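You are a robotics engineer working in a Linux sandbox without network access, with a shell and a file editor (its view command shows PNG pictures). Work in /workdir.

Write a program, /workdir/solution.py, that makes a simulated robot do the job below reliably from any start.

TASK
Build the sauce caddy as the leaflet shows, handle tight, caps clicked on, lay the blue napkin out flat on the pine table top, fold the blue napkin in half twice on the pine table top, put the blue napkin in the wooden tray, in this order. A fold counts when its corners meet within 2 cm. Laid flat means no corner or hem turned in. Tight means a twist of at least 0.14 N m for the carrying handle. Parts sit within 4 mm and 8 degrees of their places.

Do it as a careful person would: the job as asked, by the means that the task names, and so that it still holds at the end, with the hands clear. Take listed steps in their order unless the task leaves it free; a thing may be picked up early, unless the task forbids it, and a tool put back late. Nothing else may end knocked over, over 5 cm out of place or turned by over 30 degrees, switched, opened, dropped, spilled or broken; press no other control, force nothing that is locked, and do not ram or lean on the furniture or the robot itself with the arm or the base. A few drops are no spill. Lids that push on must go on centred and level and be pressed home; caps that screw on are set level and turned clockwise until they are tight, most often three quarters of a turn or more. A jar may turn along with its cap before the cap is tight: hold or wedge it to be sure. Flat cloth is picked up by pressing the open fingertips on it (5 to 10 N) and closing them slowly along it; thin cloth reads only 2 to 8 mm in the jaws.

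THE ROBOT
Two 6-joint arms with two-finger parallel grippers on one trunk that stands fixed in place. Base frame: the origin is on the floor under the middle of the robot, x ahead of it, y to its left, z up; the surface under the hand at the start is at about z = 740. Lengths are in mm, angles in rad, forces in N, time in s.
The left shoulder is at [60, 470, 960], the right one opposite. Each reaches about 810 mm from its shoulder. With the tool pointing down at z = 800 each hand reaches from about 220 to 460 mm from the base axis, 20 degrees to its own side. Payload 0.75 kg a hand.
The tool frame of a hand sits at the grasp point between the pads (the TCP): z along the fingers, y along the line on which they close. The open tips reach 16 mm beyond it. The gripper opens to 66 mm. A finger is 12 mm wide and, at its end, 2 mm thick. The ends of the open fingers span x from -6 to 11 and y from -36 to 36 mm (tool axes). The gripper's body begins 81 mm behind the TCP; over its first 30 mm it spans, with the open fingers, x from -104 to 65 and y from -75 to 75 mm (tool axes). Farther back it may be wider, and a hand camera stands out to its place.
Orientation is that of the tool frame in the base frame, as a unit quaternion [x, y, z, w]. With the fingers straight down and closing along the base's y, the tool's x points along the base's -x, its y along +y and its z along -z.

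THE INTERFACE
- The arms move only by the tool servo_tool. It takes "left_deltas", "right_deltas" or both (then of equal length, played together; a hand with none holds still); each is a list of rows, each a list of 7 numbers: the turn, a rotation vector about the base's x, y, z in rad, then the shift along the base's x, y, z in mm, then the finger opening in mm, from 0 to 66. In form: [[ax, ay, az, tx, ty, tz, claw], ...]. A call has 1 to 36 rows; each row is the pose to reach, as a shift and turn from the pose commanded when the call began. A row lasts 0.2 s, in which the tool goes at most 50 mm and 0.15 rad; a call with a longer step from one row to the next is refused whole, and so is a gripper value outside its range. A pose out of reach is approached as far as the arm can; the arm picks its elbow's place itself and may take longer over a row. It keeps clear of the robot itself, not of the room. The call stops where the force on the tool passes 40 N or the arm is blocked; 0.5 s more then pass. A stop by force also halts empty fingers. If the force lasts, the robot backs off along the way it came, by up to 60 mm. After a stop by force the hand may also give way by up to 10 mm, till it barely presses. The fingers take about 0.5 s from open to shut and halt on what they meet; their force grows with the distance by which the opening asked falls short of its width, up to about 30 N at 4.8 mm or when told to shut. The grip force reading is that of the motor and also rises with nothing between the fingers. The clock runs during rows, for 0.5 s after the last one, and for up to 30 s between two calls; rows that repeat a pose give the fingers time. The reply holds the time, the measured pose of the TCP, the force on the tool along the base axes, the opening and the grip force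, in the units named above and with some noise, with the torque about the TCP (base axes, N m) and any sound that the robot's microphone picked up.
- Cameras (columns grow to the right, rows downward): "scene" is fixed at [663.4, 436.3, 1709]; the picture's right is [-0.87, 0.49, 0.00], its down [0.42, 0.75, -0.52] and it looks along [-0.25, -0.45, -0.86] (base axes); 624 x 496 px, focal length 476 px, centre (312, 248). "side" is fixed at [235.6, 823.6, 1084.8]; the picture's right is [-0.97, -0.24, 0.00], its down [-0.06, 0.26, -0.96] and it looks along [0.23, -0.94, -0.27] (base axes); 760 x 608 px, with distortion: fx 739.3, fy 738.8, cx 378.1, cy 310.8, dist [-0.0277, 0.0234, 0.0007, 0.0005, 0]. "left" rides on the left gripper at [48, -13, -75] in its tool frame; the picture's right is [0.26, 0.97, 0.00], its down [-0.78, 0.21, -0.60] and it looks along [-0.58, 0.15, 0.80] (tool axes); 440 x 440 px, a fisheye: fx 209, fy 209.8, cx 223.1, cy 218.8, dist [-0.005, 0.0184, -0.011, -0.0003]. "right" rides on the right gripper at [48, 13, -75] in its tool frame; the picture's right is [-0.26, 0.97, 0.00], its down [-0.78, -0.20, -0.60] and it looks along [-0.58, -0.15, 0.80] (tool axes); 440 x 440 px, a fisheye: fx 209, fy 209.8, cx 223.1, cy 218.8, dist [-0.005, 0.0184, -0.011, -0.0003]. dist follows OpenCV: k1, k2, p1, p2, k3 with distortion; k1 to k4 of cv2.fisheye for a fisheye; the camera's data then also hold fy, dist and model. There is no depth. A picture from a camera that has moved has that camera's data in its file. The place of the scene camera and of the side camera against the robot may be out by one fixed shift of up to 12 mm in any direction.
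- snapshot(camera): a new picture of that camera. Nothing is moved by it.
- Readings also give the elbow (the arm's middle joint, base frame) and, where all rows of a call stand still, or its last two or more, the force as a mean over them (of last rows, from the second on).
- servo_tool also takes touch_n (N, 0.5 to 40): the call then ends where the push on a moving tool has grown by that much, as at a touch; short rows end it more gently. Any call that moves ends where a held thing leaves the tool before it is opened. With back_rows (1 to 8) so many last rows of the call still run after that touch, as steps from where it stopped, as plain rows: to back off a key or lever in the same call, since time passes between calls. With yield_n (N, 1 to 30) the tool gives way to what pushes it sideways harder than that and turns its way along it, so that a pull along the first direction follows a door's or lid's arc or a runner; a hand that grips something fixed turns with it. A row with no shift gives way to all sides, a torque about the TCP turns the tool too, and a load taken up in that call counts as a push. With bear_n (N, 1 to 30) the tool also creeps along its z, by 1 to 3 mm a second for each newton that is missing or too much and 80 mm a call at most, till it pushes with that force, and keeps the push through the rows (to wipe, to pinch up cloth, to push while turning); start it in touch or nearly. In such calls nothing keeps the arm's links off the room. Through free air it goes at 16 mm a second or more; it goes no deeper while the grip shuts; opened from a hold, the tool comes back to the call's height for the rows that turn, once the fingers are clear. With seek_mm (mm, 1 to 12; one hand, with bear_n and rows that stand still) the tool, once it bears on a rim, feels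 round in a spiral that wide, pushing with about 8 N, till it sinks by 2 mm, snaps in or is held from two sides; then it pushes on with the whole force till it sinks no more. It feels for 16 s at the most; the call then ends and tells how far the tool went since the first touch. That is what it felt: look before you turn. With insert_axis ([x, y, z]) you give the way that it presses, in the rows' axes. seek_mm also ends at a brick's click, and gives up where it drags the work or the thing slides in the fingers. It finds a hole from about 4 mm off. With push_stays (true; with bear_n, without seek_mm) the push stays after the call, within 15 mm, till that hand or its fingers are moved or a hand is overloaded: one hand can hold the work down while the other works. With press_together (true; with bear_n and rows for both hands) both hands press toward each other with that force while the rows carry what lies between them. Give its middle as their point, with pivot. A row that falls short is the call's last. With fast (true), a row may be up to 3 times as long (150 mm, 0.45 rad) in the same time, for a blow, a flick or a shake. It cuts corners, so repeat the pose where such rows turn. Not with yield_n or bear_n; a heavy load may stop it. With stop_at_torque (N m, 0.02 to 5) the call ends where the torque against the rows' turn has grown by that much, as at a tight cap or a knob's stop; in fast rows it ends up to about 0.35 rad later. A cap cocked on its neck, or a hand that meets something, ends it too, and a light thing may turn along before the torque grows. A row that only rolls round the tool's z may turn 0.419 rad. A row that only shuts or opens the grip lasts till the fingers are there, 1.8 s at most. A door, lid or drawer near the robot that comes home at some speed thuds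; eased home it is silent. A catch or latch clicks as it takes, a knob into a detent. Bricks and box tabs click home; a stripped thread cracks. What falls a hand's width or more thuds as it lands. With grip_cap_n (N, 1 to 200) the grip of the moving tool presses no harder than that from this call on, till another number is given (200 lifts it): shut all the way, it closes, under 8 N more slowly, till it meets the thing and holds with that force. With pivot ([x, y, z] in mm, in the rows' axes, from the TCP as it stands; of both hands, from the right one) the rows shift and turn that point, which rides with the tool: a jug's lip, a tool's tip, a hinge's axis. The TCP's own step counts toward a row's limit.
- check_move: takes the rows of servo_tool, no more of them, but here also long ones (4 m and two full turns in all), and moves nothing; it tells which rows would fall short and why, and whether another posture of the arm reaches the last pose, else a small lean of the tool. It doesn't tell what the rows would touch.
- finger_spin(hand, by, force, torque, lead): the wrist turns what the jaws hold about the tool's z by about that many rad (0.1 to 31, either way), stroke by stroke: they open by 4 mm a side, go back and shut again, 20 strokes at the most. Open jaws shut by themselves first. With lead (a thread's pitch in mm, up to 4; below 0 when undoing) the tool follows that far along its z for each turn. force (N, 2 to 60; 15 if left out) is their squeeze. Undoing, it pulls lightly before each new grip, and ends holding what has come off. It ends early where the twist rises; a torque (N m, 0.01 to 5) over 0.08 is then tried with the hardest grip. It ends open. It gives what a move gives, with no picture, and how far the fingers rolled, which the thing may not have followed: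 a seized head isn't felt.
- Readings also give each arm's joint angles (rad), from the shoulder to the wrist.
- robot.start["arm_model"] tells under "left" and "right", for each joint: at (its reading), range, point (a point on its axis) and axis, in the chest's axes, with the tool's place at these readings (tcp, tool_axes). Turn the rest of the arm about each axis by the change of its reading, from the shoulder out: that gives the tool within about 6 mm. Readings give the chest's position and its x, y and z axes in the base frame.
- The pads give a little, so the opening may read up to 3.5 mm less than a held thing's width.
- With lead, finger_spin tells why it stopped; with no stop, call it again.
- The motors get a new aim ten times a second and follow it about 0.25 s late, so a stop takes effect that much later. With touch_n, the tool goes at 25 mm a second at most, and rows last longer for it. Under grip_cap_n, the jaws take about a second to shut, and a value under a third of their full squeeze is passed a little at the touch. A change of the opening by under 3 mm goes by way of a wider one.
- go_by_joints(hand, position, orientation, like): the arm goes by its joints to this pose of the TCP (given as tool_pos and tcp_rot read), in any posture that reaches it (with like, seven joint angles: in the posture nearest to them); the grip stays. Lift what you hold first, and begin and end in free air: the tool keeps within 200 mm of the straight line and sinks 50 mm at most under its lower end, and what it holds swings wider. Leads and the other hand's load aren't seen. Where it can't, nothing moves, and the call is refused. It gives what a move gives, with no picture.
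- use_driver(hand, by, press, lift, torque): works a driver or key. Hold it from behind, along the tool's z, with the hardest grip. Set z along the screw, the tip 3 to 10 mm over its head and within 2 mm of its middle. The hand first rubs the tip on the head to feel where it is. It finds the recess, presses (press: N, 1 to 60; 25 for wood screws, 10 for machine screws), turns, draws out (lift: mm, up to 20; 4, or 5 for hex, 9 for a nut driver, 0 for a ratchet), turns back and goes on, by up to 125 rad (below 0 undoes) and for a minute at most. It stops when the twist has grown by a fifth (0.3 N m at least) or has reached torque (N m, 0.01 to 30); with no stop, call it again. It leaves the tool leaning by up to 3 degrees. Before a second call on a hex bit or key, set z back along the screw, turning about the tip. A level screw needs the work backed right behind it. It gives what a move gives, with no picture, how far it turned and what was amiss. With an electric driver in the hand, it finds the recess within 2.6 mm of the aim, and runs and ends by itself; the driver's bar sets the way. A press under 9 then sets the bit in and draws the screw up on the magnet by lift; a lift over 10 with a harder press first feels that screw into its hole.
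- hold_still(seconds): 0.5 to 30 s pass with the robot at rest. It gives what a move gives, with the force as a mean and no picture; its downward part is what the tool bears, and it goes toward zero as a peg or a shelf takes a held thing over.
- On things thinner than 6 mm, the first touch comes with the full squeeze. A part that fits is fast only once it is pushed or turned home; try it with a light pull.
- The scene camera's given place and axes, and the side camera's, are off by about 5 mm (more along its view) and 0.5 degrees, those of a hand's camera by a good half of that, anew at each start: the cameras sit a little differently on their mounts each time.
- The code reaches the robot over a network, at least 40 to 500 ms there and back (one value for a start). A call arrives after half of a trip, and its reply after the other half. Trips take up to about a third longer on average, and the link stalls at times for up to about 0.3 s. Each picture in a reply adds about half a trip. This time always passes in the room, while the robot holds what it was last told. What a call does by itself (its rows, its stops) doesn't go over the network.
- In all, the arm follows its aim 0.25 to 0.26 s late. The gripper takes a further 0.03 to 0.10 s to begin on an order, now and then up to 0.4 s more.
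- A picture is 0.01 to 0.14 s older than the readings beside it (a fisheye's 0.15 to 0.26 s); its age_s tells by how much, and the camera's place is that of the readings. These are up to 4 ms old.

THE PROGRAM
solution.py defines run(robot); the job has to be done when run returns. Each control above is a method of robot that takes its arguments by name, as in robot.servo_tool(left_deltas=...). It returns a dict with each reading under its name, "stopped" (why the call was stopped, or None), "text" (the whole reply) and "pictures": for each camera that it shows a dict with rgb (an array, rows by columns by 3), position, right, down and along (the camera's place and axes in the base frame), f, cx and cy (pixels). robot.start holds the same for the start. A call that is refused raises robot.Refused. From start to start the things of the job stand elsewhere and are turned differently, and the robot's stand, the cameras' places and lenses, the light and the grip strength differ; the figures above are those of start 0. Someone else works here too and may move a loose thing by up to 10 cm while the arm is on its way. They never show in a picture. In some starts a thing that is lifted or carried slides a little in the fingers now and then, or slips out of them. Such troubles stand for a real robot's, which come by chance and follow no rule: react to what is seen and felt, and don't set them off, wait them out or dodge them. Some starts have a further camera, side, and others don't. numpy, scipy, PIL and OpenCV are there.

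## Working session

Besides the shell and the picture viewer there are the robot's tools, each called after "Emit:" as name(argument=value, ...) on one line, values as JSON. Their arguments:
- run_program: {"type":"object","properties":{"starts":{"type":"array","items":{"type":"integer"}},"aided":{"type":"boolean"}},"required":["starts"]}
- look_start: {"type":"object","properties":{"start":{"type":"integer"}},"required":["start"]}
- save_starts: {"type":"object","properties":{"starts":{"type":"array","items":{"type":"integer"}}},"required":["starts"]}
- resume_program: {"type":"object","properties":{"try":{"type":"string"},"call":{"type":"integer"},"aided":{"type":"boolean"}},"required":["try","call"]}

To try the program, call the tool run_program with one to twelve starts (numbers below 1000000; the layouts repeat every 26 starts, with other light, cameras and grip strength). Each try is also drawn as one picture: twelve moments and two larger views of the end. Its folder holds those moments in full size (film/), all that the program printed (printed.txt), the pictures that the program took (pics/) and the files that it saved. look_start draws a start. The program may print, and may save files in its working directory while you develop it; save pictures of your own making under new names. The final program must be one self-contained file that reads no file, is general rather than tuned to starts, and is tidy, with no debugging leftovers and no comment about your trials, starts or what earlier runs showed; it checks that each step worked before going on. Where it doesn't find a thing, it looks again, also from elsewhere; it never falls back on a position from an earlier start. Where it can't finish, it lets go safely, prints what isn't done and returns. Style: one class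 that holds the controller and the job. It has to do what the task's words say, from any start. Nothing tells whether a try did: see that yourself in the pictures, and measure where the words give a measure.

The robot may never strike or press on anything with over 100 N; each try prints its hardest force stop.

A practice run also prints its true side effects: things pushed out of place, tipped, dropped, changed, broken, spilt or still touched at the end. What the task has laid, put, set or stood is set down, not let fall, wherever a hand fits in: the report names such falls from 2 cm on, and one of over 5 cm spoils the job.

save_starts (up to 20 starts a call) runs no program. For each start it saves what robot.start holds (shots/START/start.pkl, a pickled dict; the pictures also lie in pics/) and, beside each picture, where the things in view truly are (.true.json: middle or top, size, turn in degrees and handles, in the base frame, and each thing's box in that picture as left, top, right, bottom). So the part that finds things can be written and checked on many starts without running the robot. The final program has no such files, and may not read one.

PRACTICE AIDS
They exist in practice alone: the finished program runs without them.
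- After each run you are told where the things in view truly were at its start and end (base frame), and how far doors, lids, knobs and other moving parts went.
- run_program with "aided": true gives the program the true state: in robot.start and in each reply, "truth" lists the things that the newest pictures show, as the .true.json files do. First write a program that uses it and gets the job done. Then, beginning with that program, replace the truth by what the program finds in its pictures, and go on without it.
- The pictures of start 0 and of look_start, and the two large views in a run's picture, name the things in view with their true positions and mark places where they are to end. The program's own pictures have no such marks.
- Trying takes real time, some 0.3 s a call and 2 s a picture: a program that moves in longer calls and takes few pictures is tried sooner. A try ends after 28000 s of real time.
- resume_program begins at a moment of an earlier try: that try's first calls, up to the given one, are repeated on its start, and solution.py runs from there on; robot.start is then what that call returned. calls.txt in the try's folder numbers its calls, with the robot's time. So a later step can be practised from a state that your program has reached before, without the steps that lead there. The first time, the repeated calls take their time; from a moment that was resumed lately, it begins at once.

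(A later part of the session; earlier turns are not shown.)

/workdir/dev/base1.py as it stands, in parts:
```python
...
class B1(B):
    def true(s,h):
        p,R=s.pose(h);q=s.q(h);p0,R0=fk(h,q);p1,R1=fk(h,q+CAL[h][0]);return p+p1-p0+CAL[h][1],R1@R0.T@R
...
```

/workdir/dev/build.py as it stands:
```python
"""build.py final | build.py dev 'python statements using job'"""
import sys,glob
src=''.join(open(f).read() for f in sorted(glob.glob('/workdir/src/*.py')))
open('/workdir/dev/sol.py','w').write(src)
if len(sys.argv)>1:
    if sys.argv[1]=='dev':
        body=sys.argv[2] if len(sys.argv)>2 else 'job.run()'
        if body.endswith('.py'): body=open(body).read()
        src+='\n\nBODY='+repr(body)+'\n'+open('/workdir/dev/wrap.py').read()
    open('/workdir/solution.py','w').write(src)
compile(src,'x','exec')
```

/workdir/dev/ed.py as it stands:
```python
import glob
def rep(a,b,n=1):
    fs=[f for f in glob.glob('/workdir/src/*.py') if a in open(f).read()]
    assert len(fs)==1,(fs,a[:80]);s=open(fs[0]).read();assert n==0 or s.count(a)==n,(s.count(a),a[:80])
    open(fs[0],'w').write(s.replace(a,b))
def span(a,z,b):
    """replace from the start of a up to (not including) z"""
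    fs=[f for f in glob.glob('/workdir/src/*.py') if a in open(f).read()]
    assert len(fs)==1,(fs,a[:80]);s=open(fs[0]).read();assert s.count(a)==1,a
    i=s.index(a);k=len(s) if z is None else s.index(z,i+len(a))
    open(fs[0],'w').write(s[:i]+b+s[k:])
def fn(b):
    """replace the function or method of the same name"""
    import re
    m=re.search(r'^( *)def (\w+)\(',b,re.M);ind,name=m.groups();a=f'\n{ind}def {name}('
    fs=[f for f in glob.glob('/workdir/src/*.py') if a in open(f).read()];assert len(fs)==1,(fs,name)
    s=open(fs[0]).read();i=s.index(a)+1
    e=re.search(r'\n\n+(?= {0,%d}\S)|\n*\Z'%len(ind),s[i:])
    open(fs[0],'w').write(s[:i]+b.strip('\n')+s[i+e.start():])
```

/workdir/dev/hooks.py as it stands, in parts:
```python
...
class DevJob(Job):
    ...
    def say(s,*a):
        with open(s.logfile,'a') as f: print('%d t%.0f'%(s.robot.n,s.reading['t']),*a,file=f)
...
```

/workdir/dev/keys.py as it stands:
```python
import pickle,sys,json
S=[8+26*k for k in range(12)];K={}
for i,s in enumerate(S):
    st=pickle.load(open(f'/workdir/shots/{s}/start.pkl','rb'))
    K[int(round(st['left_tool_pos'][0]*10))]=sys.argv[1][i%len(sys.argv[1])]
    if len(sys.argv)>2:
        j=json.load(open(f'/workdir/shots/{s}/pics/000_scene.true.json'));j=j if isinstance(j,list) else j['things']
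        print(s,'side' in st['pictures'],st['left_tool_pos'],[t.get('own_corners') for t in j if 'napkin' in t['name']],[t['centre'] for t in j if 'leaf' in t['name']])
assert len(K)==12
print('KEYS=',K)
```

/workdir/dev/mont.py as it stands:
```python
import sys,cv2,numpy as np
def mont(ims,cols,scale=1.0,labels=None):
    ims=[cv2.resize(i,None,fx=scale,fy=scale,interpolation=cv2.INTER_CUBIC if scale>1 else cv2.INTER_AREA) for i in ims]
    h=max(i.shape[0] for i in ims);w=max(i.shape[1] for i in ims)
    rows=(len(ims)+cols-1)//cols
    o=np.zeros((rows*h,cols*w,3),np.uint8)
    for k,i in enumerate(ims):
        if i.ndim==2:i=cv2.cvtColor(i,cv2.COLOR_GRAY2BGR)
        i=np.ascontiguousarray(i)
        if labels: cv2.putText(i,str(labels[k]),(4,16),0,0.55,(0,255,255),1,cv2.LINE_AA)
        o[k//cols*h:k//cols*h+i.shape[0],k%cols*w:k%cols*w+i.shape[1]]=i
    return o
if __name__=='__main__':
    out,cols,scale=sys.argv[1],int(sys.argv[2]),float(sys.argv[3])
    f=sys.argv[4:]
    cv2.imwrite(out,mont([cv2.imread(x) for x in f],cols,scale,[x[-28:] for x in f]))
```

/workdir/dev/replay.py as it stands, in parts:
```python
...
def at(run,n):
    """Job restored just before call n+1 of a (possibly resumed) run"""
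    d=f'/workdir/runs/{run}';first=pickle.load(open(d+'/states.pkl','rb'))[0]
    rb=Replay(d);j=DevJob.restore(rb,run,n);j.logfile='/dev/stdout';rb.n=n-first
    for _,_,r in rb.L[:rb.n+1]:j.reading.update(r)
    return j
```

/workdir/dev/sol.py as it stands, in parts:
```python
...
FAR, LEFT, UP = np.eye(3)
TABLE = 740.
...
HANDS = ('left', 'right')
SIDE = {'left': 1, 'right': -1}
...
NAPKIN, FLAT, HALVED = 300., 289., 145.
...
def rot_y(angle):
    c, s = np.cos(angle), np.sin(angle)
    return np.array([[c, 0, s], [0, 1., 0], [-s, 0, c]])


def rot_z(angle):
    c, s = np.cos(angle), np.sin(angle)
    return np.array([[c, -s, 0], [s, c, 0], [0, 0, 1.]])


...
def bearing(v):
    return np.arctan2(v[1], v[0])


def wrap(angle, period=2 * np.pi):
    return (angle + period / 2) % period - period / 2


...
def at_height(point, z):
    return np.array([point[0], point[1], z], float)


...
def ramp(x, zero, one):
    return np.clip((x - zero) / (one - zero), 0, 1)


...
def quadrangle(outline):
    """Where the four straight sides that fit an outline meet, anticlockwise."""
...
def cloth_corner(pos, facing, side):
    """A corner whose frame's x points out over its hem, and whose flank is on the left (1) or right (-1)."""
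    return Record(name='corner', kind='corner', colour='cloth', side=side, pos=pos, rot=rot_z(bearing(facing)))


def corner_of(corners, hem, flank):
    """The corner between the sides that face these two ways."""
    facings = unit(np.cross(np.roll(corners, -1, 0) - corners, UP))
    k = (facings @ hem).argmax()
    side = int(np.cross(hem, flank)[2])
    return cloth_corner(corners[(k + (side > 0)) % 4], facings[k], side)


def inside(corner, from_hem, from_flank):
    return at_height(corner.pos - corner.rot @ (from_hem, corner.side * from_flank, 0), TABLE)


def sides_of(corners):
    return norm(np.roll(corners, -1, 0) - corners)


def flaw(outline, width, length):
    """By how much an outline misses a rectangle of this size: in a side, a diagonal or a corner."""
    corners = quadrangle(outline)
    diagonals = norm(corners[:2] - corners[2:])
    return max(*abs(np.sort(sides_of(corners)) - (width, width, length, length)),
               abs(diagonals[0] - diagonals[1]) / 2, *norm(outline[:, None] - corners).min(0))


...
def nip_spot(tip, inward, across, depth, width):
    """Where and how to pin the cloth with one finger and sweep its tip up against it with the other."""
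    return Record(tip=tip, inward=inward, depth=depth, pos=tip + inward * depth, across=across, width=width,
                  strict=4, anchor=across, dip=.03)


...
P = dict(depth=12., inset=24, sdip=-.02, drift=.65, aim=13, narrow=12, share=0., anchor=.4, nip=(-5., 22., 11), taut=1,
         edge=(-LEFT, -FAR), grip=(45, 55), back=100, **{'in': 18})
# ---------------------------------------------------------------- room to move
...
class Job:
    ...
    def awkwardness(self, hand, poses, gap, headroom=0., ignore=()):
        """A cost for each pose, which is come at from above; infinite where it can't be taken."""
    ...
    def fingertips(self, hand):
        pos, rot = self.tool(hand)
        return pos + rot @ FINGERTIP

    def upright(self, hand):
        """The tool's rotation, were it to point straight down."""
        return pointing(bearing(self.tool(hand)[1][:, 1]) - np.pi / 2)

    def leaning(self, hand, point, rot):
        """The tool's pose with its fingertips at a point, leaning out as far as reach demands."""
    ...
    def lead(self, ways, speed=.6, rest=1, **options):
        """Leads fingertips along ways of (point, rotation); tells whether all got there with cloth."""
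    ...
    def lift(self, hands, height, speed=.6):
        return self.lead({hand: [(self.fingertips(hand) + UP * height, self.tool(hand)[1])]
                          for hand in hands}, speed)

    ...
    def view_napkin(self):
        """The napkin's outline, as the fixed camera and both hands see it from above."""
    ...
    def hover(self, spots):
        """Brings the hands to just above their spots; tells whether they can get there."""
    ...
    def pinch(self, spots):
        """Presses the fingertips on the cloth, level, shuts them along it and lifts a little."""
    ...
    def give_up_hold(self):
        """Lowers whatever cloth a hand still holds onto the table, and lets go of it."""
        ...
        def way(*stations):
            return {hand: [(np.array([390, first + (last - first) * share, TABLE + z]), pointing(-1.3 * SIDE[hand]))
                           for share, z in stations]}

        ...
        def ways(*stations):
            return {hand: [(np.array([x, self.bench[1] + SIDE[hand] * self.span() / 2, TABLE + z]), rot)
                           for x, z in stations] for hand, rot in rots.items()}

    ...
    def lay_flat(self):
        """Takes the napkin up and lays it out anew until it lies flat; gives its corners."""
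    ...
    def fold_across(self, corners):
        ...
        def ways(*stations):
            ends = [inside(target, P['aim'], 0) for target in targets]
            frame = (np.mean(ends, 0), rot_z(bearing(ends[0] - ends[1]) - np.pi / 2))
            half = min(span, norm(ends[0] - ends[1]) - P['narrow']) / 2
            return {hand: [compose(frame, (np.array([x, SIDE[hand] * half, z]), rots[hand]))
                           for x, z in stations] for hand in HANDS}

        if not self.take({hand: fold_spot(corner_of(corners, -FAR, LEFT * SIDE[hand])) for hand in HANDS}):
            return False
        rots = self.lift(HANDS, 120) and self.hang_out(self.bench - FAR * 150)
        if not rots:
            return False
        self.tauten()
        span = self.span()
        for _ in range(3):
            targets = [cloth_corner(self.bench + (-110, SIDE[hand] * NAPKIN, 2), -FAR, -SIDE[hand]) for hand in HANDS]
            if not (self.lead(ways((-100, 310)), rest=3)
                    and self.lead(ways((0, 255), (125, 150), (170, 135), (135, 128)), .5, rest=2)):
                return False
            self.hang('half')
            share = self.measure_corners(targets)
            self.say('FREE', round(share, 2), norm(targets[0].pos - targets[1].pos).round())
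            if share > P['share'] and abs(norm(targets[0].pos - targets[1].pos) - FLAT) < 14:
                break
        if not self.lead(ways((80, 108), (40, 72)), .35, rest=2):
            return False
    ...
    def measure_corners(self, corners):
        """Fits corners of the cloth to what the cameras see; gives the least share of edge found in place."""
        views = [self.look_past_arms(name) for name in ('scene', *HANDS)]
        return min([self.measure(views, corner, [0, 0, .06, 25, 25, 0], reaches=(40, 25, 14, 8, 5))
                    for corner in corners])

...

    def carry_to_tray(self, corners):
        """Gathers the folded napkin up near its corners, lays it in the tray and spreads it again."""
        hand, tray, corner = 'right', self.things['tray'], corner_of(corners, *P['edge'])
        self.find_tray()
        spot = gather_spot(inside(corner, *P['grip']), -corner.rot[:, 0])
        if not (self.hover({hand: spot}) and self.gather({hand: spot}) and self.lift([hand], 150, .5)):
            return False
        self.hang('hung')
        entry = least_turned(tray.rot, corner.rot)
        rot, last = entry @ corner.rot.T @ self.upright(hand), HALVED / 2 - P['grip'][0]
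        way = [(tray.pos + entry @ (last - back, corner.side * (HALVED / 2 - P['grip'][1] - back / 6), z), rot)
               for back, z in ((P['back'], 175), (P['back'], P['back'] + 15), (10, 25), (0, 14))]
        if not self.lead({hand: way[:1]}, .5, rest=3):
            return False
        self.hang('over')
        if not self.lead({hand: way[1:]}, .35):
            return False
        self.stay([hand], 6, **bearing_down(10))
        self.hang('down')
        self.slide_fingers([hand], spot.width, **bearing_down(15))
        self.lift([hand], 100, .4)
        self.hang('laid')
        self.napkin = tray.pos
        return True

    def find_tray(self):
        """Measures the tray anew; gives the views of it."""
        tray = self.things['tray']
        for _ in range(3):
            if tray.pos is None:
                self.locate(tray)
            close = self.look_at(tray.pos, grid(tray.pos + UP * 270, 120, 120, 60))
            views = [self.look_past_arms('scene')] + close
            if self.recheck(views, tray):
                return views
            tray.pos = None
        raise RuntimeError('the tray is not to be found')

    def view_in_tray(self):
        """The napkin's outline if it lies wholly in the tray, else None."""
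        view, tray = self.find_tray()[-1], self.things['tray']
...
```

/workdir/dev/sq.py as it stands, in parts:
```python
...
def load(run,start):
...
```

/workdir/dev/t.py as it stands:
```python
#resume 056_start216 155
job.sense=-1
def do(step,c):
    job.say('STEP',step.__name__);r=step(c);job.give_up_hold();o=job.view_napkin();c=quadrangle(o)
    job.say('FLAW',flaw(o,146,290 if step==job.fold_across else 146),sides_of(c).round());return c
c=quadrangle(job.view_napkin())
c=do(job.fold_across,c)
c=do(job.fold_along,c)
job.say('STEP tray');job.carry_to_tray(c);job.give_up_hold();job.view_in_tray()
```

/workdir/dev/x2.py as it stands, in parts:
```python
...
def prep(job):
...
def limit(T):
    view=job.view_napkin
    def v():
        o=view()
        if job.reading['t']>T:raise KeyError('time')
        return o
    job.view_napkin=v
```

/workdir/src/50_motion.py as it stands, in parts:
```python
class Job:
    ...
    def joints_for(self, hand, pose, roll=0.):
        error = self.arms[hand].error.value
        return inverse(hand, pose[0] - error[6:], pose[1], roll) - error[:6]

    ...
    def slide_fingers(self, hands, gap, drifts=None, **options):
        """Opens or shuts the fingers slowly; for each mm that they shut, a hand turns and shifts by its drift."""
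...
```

View /workdir/v/a.png

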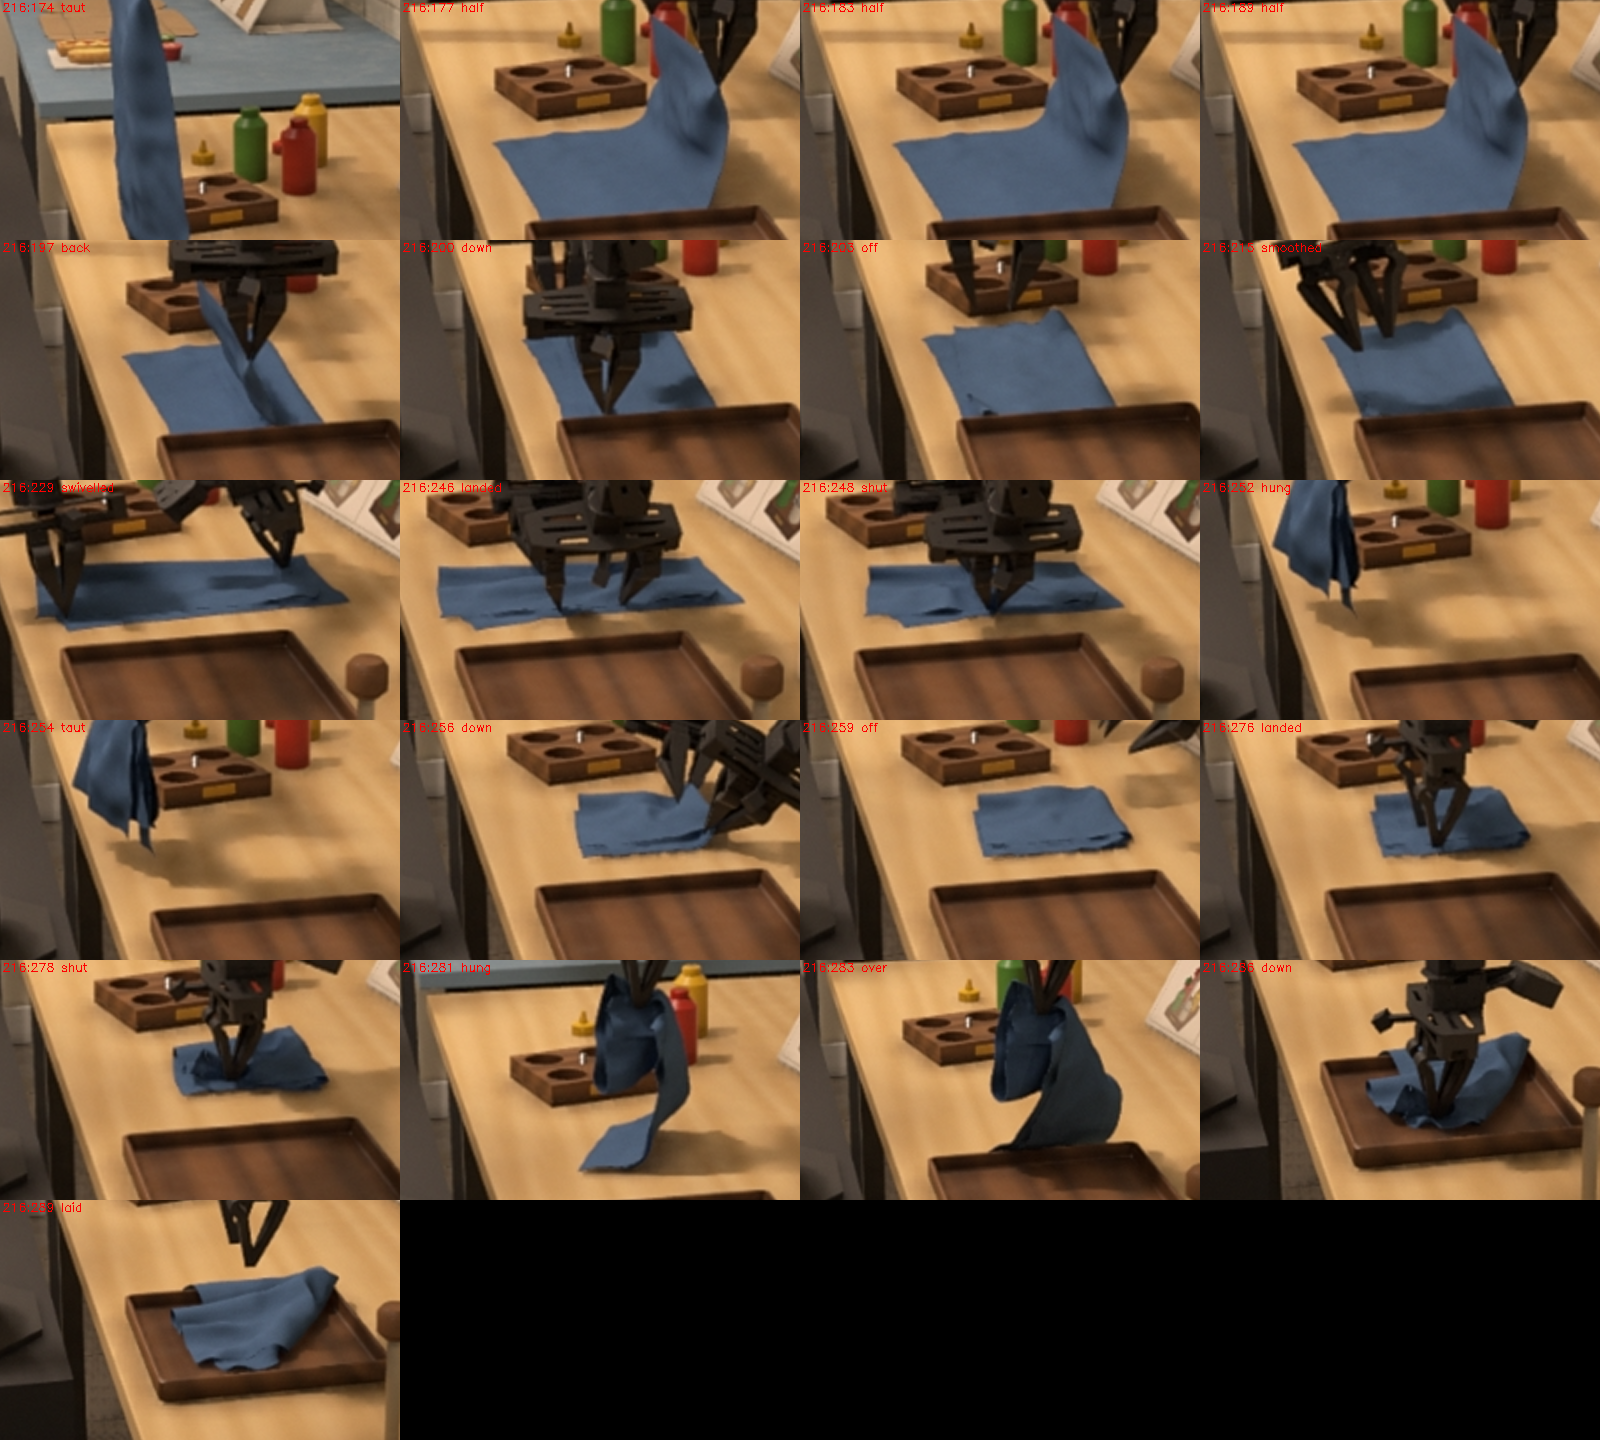

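```bash
cd /workdir/dev; cat ../src/70_planning.py; sed -n '/def edges(/,/^    def measure/p' ../src/60_seeing.py
```

```text
    # ------------------------------------------------------------ planning

    def arm_spheres(self, hand, track, gap=None):
        """Spheres that cover the arm and its load, for each set of joint angles."""
        arm = self.arms[hand]
        body = hand_spheres(hand, self.gap(hand) if gap is None else gap)
        for thing in self.carried(hand) if gap is None else ():
            pos, rot = compose(invert(self.tool(hand)), (thing.pos, thing.rot))
            spheres = thing_spheres(thing)
            body = np.vstack([body, np.c_[spheres[:, :3] @ rot.T + pos, spheres[:, 3]]])
        centres = []
        for q in track:
            elbow, wrist, rot = arm_frames(hand, q + arm.error.value[:6])
            centres.append(np.vstack([(body[:, :3] + UP * HAND_LENGTH) @ rot.T + wrist,
                                      np.linspace(elbow, wrist, 6)]))
        return np.array(centres) + arm.error.value[6:], np.r_[body[:, 3], [48] * 6]

    def clearance(self, hand, track, gap=None, ignore=()):
        """How far the arm keeps from everything; given a gap, as if empty and the other parked."""
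        centres, radii = self.arm_spheres(hand, track, gap)
        room = centres[..., 2] - TABLE + np.where(radii < 8, 30, 0)
        room = np.minimum(room, norm((centres - SHOULDER[hand])[..., :2]) - 90
                          + 3 * np.maximum(centres[..., 2] - SHOULDER[hand][2], 0))
        room = np.minimum(room, block_distance(centres[..., ::2] - STAND))
        skipped = [thing.name for thing in (*ignore, *self.carried(hand))]
        for thing in self.things.values():
            if thing.pos is not None and thing.name not in skipped:
                room = np.minimum(room, distance_to(thing, centres))
        if len(self.heap):
            room = np.minimum(room, KDTree(self.heap).query(centres, distance_upper_bound=120)[0] - 4)
        if gap is None:
            others, sizes = self.arm_spheres(OTHER[hand], [self.joints(OTHER[hand])])
            for centre, size in zip(others[0][sizes > 10], sizes[sizes > 10]):
                room = np.minimum(room, norm(centres - centre) - size - 10)
        return (room - radii).min(1)

    def apart(self, tracks):
        """How far the arms keep from each other on tracks that they follow together."""
        if len(tracks) < 2:
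            return np.inf
        (a, size_a), (b, size_b) = [self.arm_spheres(hand, track[::-2], OPEN) for hand, track in tracks.items()]
        return (norm(a[:, :, None] - b[:, None]) - size_a[:, None] - size_b).min()

    def swing_to(self, poses, **options):
        """Swings one arm or both to their poses, on a way as wide as keeps them apart."""
        direct = {hand: self.swing(hand, pose) for hand, pose in poses.items()}
        bow = np.outer(np.sin(np.linspace(0, np.pi, 25)).clip(0) ** .7, np.eye(6)[0])
        choices = [{hand: list(track - width * bow) for hand, track in direct.items()} for width in (0, .1, .2, .3)]
        self.follow(max(choices, key=lambda tracks: min(round(self.apart(tracks), 0), 40)), **options)

    def awkwardness(self, hand, poses, gap, headroom=0., ignore=()):
        """A cost for each pose, which is come at from above; infinite where it can't be taken."""
        joints = np.array([[self.joints_for(hand, raised(pose, height))
                            for height in np.linspace(0, headroom, 3 if headroom else 1)]
                           for pose in poses])
        cost = np.full(len(poses), np.inf)
        fine = within_limits(joints).all(1)
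        if fine.any():
            q = joints[fine]
            room = self.clearance(hand, q.reshape(-1, 6), gap, ignore).reshape(len(q), -1).min(1)
            cost[fine] = (np.where(room > 1, 4 * np.exp(-room.clip(0) / 8), np.inf)
                          + 1.5 * ramp(q[:, :, 2].min(1), 1.1, .5) ** 2 + 1.5 * ramp(abs(q[:, 0, 4]), .6, 0) ** 2
                          + ramp(q[:, 0, 1], 1.1, 1.2) + .3 * q[:, 0, 3] ** 2 + .04 * q[:, 0, 5] ** 2)
        return cost

    def overhead(self, hand, pose, z):
        """The pose raised to a height, and drawn in as far as the arm's reach demands."""
        pos = at_height(pose[0], max(z, pose[0][2]))
        least_bend = JOINT_LOW[2] - .05 + .4 * ramp(pos[2] - pose[0][2], 60, 120)
        for _ in range(20):
            if self.joints_for(hand, (pos, pose[1]))[2] > least_bend:
                break
            pos = pos + 12 * unit((SHOULDER[hand] - pos) * (1, 1, 0))
        return pos, pose[1]

    def travel(self, hand, pose, speed=1.):
        for _ in range(4):
            self.follow({hand: self.way_to(hand, pose)}, speed, rest=2)
            if norm(self.tool(hand)[0] - pose[0]) < 30:
                return
        raise RuntimeError(f'the {hand} arm does not get to where it is sent')

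    def way_to(self, hand, pose):
        """A track to a pose in free air that keeps clear of everything."""
        ways = []
        for z in (0, 880, 920, 960, 1000, 1050, 1100, 1160):
            track = self.line(hand, [self.overhead(hand, self.tool(hand), z)])
            top = self.joints_for(hand, self.overhead(hand, pose, z))
            track += list(np.linspace(track[-1], top, 30)) + self.line(hand, [pose], top)
            room = self.clearance(hand, track)
            ways.append((min(room[12:44].min(), 30), -z, track))
            if ways[-1][0] == 30:
                break
        return max(ways)[2]

    def park(self, hand):
        if norm(self.tool(hand)[0] - self.rest_pose(hand)[0]) > 40:
            self.travel(hand, self.rest_pose(hand))

    def best_grasp(self, hand, thing, pose, tilt, gap, ignore=()):
        """The cost and heading of the best grasp at this tilt, were the thing at this pose."""
        headings = bearing((pose[0] - SHOULDER[hand]) @ pose[1]) * (pose[1][2, 2] > .9) + np.arange(24) * np.pi / 12
        cost = self.awkwardness(hand, [grasp_on(thing, pose, heading, tilt) for heading in headings],
                                gap, HOVER, [thing, *ignore])
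        return cost.min(), headings[cost.argmin()]

    def grasp_costs(self, hand, thing, pose, play, tilts=TILTS):
        gap = min(OPEN, grasp_of(thing)[2] + play)
        return np.array([self.best_grasp(hand, thing, pose, tilt, gap, self.mates(thing, pose))[0]
                         + (.5 if tilt >= 0 else 1.5) * abs(tilt) for tilt in tilts])

    def mates(self, thing, pose):
        """The part that the thing is joined to, if the pose is its seat."""
        return [thing.base] if norm(pose[0] - self.seat(thing)[0]) < 1 else []

    def viewpoint(self, target, places):
        """The hand and pose, with the camera at one of the places, from which to see a point best."""
        options = []
        for hand in self.empty_hands():
            poses, penalties = [], []
            for place, heading, tilt in product(places, np.arange(12) * np.pi / 6, (0, .35, .7)):
                rot = pointing(heading, tilt)
                off_axis = np.arccos(unit(target - place) @ rot[:, 2])
                if off_axis < .3 or (off_axis < .75 and -.3 < unit(target - place) @ rot[:, 0] < .05):
                    poses.append((place - rot @ self.cameras[hand].mount[0], rot))
                    penalties.append(off_axis + norm(target - place) / 300
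                                     + norm(place - self.tool(hand)[0]) / 1500)
            if poses:
                cost = self.awkwardness(hand, [raised(pose, -20) for pose in poses], OPEN, 20) + penalties
                options.append((cost.min(), hand, poses[cost.argmin()]))
        cost, hand, pose = min(options, default=(np.inf, None, None))
        return (hand, pose) if np.isfinite(cost) else None

    def look_at(self, target, places):
        """The views of a point from the best of the places: one, or none if no hand gets there."""
        found = self.viewpoint(target, places)
        if not found:
            return []
        hand, pose = found
        self.park(OTHER[hand])
        self.arms[hand].gap = OPEN
        self.travel(hand, pose)
        return [self.look(hand)]

    def edges(view, thing, reach):
        eye = (view.pos - thing.pos) @ thing.rot
        return [trace(view, thing, edge, reach) for edge in outlines(thing, eye) if len(edge[0])]

    @staticmethod
    def finger_edges(view, reach):
        sightings = []
        for side, (outward, tip, root) in product((-1, 1), FINGER_EDGES):
            points = (np.linspace(tip, root, 24) + (0, view.hand.gap / 2, 0)) * (1, side, 1)
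            tangents = np.tile(unit(points[1] - points[0]), (len(points), 1))
            normals = np.tile((0., side * outward, 0.), (len(points), 1))
            sightings.append(trace(view, view.hand, (points, tangents, normals, 'finger'), reach))
        return sightings

    def list_things(self):
        self.add_thing('table', 'table', 'pine')
        self.add_thing('leaflet', 'leaflet', 'white')
        self.add_thing('tray', 'tray', 'brown')
        self.add_thing('caddy', 'caddy', 'brown')
        self.add_thing('handle', 'handle', 'brown', 'caddy', UP * BOX['caddy'][2])
        wells = {colour: (x * WELL_OFFSET, y * WELL_OFFSET, WELL_FLOOR) for colour, (x, y) in WELL_OF.items()}
        self.add_thing('salt', 'salt', 'white', 'caddy', wells['white'])
        for colour in SAUCES:
            self.add_thing(colour + ' bottle', 'bottle', colour, 'caddy', wells[colour])
            self.add_thing(colour + ' cap', 'cap', colour, colour + ' bottle', UP * CAP_SEAT)

    def survey(self):
        """Looks the table over, finds the things and calibrates both arms against them."""
        self.list_things()
        self.follow({hand: self.swing(hand, self.rest_pose(hand)) for hand in HANDS})
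        fixed = self.overview()
        views = fixed + self.sweep()
        self.work_out(fixed, views)
        self.find_heap(views)
        self.find_plate(views)
        self.bench = self.choose_bench()

    def overview(self):
        """The fixed cameras' views, with the arms out of the way."""
        for hand in HANDS:
            self.park(hand)
        return [self.look(name) for name in self.cameras if name not in HANDS]

    def sweep(self):
        """Views from the empty hands, from all round the table."""
        views = []
        for index in range(len(SURVEY)):
            tracks = {}
            for hand in self.empty_hands():
                mirror = np.array([1, SIDE[hand], 1, 1, SIDE[hand], SIDE[hand]])
                station = SURVEY[index if hand == 'left' else index - len(SURVEY) // 2]
                pos, spot, heading = np.split(mirror * station, [3, 5])
                tracks[hand] = self.swing(hand, (pos, aimed(at_height(spot, TABLE) - pos, heading[0])))
                self.arms[hand].gap = OPEN if index % 3 != 1 else 40.
            self.follow(tracks, rest=2)
            views += [self.look(hand) for hand in tracks]
        return views

    def locate(self, thing):
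        """Searches the whole table for a thing that is not where it was."""
        views, rot = self.overview(), thing.rot if thing.kind in BOX else np.eye(3)
        for again in (True, False):
            thing.pos, thing.fall = None, 0.
            score, (thing.pos, turned) = self.scan([self.isolate(view, thing) for view in views], thing)
            thing.rot = least_turned(turned, rot)
            if score > .12:
                close = self.look_at(thing.pos, grid(thing.pos + UP * 290, 180, 180, 90))
                if thing.kind in BOX:
                    if self.recheck(close or views, thing):
                        return
                elif self.examine(close or views, thing, 130) > .25:
                    middle = hull_points(thing).mean(0)
                    close += self.look_at(middle, middle + np.vstack([ring(120, 160, 12), ring(170, 230, 12)]))
                    if self.examine(close or views, thing, 60) > .35:
                        return
            if again:
                views = self.overview() + self.sweep()
        thing.pos = None
        raise RuntimeError(f'the {thing.name} is not to be found')

    def examine(self, views, thing, radius):
        """Finds out whether a part stands or has fallen over, and just where; gives how sure that is."""
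        near, thing.pos = at_height(hull_points(thing).mean(0), TABLE), None
        masked, fits = [self.isolate(view, thing) for view in views], []
        for thing.fall, yaw in [(0., 0.), *product(FALLS[thing.kind], np.arange(20) * np.pi / 10)]:
            foot = near - rot_z(yaw)[:, 0] * np.sin(thing.fall) * PROFILE[thing.kind][-1][1] / 2
            score, place, _ = search(masked, thing, grid(foot, radius, radius, 5), [yaw])
            thing.pos, thing.rot = resting(thing, place, yaw)
            share = self.measure(views, thing, on_table(thing), reaches=(12, 7, 4, 2)) if score > 0 else 0
            fits.append((.7 * share + .3 * score + .05 * (not thing.fall), thing.pos, thing.rot, thing.fall))
        sureness, thing.pos, thing.rot, thing.fall = max(fits, key=lambda fit: fit[0])
        return sureness

    def work_out(self, fixed, views):
        def fingers(reach):
            return [s for view in views[len(fixed):] for s in self.finger_edges(view, reach)]

        for reach in (22, 14, 8, 4):
            self.calibrate(views, fingers(reach), reach)
        for evidence, radius, noise in ((fixed, 96, 6.), (views, 36, 3.)):
            self.find_all(evidence)
            self.calibrate(views, self.spot(views, radius) + fingers(4), noise)
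        for reaches in ((8, 6, 4), (5, 3, 2, 2)):
            self.find_all(views)
            marks = [thing for thing in self.things.values()
                     if thing.pos is not None and thing.kind not in ('leaflet', 'salt', 'handle')]
            for reach in reaches:
                found = [s for view, thing in product(views, marks) for s in self.edges(view, thing, reach)]
                self.calibrate(views, found + fingers(reach), .4 * reach)
        self.find_all(views)
        for thing in self.things.values():
            if thing.pos is not None and thing.kind != 'leaflet':
                self.measure(views, thing, on_table(thing))

    def measure(self, views, thing, sigma, frame=None, reaches=(8, 5, 3, 2, 2)):
```

```bash
cd /workdir/dev; python3 - <<'F'
from ed import *
rep("SIDE[hand] * NAPKIN, 2)","SIDE[hand] * FLAT / 2, 2)")
rep("self.bench + (-110, SIDE","self.bench + (-105, SIDE")
rep("ways((-100, 310))","ways((-90, 310))")
rep("ways((0, 255), (125, 150), (170, 135), (135, 128))","ways((15, 255), (145, 150), (190, 135), (155, 128))")
fn('''
    def carry_to_tray(self, corners):
        """Takes the folded napkin by its back, lifts it over the tray's rim and lays it out within."""
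        hand, back = 'right', corner_of(corners, FAR, LEFT)
        self.find_tray()
        spots = {hand: nip_spot(inside(back, 0, P['along']), -back.rot[:, 0], -back.rot[:, 0], 15, 50.)}
        if not (self.hover(spots) and self.pinch(spots)):
            return False
        self.hang('held')
        if not self.lead({hand: [(self.fingertips(hand) + (-70, 0, 175), self.upright(hand))]}, .5):
            return False
        self.hang('hung')
        over, down = self.way_into_tray(hand, back.rot)
        if not self.lead({hand: over}, .5, rest=3):
            return False
        self.hang('over')
        if not self.lead({hand: down}, .35):
            return False
        self.hang('down')
        self.slide_fingers([hand], 22., {hand: np.r_[0, 0, 0, at_height(down[0][0] - down[-1][0], 0) / 400]})
        self.lift([hand], 100, .4)
        self.hang('laid')
        self.napkin = self.things['tray'].pos
        return True

    def way_into_tray(self, hand, facing):
        """The least awkward way to over the tray and down into it, for cloth that hangs facing this way."""
        tray, start, hold = self.things['tray'], self.fingertips(hand), facing.T @ self.upright(hand)
        options = []
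        for quarters, lean in product(range(-2, 3), (.55, .3, 0)):
            yaw = wrap(bearing(tray.rot[:, 0] @ facing), np.pi / 2) + quarters * np.pi / 2
            entry = rot_z(yaw) @ facing
            down = [(tray.pos + entry @ (x, 0, z), entry @ rot_y(lean * share) @ hold) for x, z, share in
                    ((-82, 195, 0), (-76, 150, .4), (-15, 97, 1), (45, 32, 1), (60, 18, 1))]
            over = [(start + (down[0][0] - start) * t, rot_z(yaw * t) @ facing @ hold) for t in (.25, .5, .75, 1)]
            poses = [self.leaning(hand, *pose) for pose in over + down]
            jump = abs(np.diff([self.joints_for(hand, pose) for pose in poses], axis=0)).max()
            cost = self.awkwardness(hand, poses, 22.).clip(0, 20).mean() + 9 * ramp(jump, 1.2, 2)
            slant = max(abs(rot[:, 2] @ entry[:, 1]) for _, rot in poses[4:])
            options.append((cost + .3 * abs(yaw) - lean + 2 * slant, (over, down)))
        self.say('WAYS', np.round([o[0] for o in options], 1).tolist())
        return min(options, key=lambda option: option[0])[1]
''')
rep("edge=(-LEFT, -FAR), grip=(45, 55), back=100,","along=80,")
F
python3 build.py; cat > e.py <<'F'
from replay import *
j=at('078_start216',177);j.T={}
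T=[cloth_corner(j.bench+(-125,SIDE[h]*FLAT/2,2),-FAR,-SIDE[h]) for h in HANDS];print(j.bench,j.measure_corners(T))
j=at('078_start216',193);print(j.measure_corners(T))
j=at('077_start8',273);j.reading['right_tool_pos']=np.array(j.reading['right_tool_pos'])+(-70,0,175)
import json
for s in range(26):
    t=json.load(open(f'/workdir/shots/{s}/pics/000_scene.true.json'));t=[x for x in (t if isinstance(t,list) else t['things']) if x['name']=='wooden tray'][0]
    j.things['tray'].pos=at_height(t['centre'],TABLE);j.things['tray'].rot=rot_z(np.radians(t['yaw']))
    for k in j.things:
        if k not in('tray','table'):j.things[k].pos=None
    if s%3==0 or s==20:print(s,t['centre'],t['yaw'],end=' ',flush=True);j.way_into_tray('right',np.eye(3))
F
python3 e.py
```

```text
[420. -62. 740.] 0.6588235294117647
0.6875
0 [413.0, -430.0, 751.0] -114.0 3 [409.0, -366.0, 751.0] -95.0 ure corner [ 295.8 -234.8  742. ] d [  0.8 -28.3   0. ] axis [-0.  0.] share 0.66 
41 t374   measure corner [276.7  55.9 742. ] d [-2.9 -0.3  0. ] axis [0. 0.] share 0.69 
41 t374   measure corner [ 294.7 -234.6  742. ] d [-1.1  0.2  0. ] axis [-0.  0.] share 0.78 
273 t556 WAYS [12.1, 3.2, 1.2, 0.3, 0.4, 0.6, -0.2, -0.1, 0.2, 0.2, 0.3, 0.6, 14.1, 14.2, 12.2]
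273 t556 WAYS [12.0, 1.0, 1.1, 0.2, 0.3, 0.5, -0.3, -0.2, 0.1, 4.7, 4.8, 7.3, 12.0, 10.0, 10.1]Traceback (most recent call last):
  File "/workdir/dev/e.py", line 8, in <module>
    t=json.load(open(f'/workdir/shots/{s}/pics/000_scene.true.json'));t=[x for x in (t if isinstance(t,list) else t['things']) if x['name']=='wooden tray'][0]
                                                                        ~~~~~~~~~~~~~~~~~~~~~~~~~~~~~~~~~~~~~~~~~~~~~~~~~~~~~~~~~~~~~~~~~~~~~~~~~~~~~~~~~~~^^^
IndexError: list index out of range
```

```bash
cd /workdir/dev; cat > e.py <<'F'
from replay import *
j=at('077_start8',273);j.reading['right_tool_pos']=np.array(j.reading['right_tool_pos'])+(-70,0,175)
for x,y,a in [(613,-450,10),(560,-305,40),(600,-124,20),(400,-500,-30)]:
    j.things['tray'].pos=np.array([x,y,TABLE]);j.things['tray'].rot=rot_z(np.radians(a))
    for k in j.things:
        if k not in('tray','table'):j.things[k].pos=None
    j.way_into_tray('right',np.eye(3))
F
python3 e.py | cat; (python3 keys.py AB; cat x2.py; cat <<'F'
prep(job);limit(560)
c=job.lay_flat();del job.view_napkin
P.update(dict(A=dict(taut=1,along=78),B=dict(taut=0,along=100))[key],share=.4)
def do(step,c):
    job.say('STEP',step.__name__,key);r=step(c);job.give_up_hold();o=job.view_napkin();c=quadrangle(o)
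    job.say('FLAW',flaw(o,146,290 if step==job.fold_across else 146),sides_of(c).round());return r,c
r,c=do(job.fold_across,c)
if not r:r,c=do(job.fold_across,c)
r,c=do(job.fold_along,c)
if job.reading['t']<700:
    job.say('STEP tray');job.carry_to_tray(c);job.give_up_hold();job.view_in_tray()
F
) > t.py; python3 build.py dev t.py
```

```text
273 t556 WAYS [1.0, 0.9, 1.2, 0.5, 0.6, 0.7, -0.0, 0.2, 0.3, 14.1, 18.5, 16.7, 10.2, 10.1, 10.4]
273 t556 WAYS [0.9, 0.9, 1.2, 0.3, 0.2, 0.3, 0.3, 0.4, 0.4, 12.0, 16.4, 10.2, 10.3, 10.3, 10.6]
273 t556 WAYS [1.1, 1.2, 1.6, 1.6, 1.6, 1.8, 0.5, 0.6, 0.8, 6.4, 8.3, 10.6, 10.4, 10.5, 10.9]
273 t556 WAYS [12.1, 3.2, 1.2, 0.3, 0.4, 0.7, -0.2, -0.1, 0.2, 4.5, 4.7, 4.9, 14.1, 14.1, 12.2]
```

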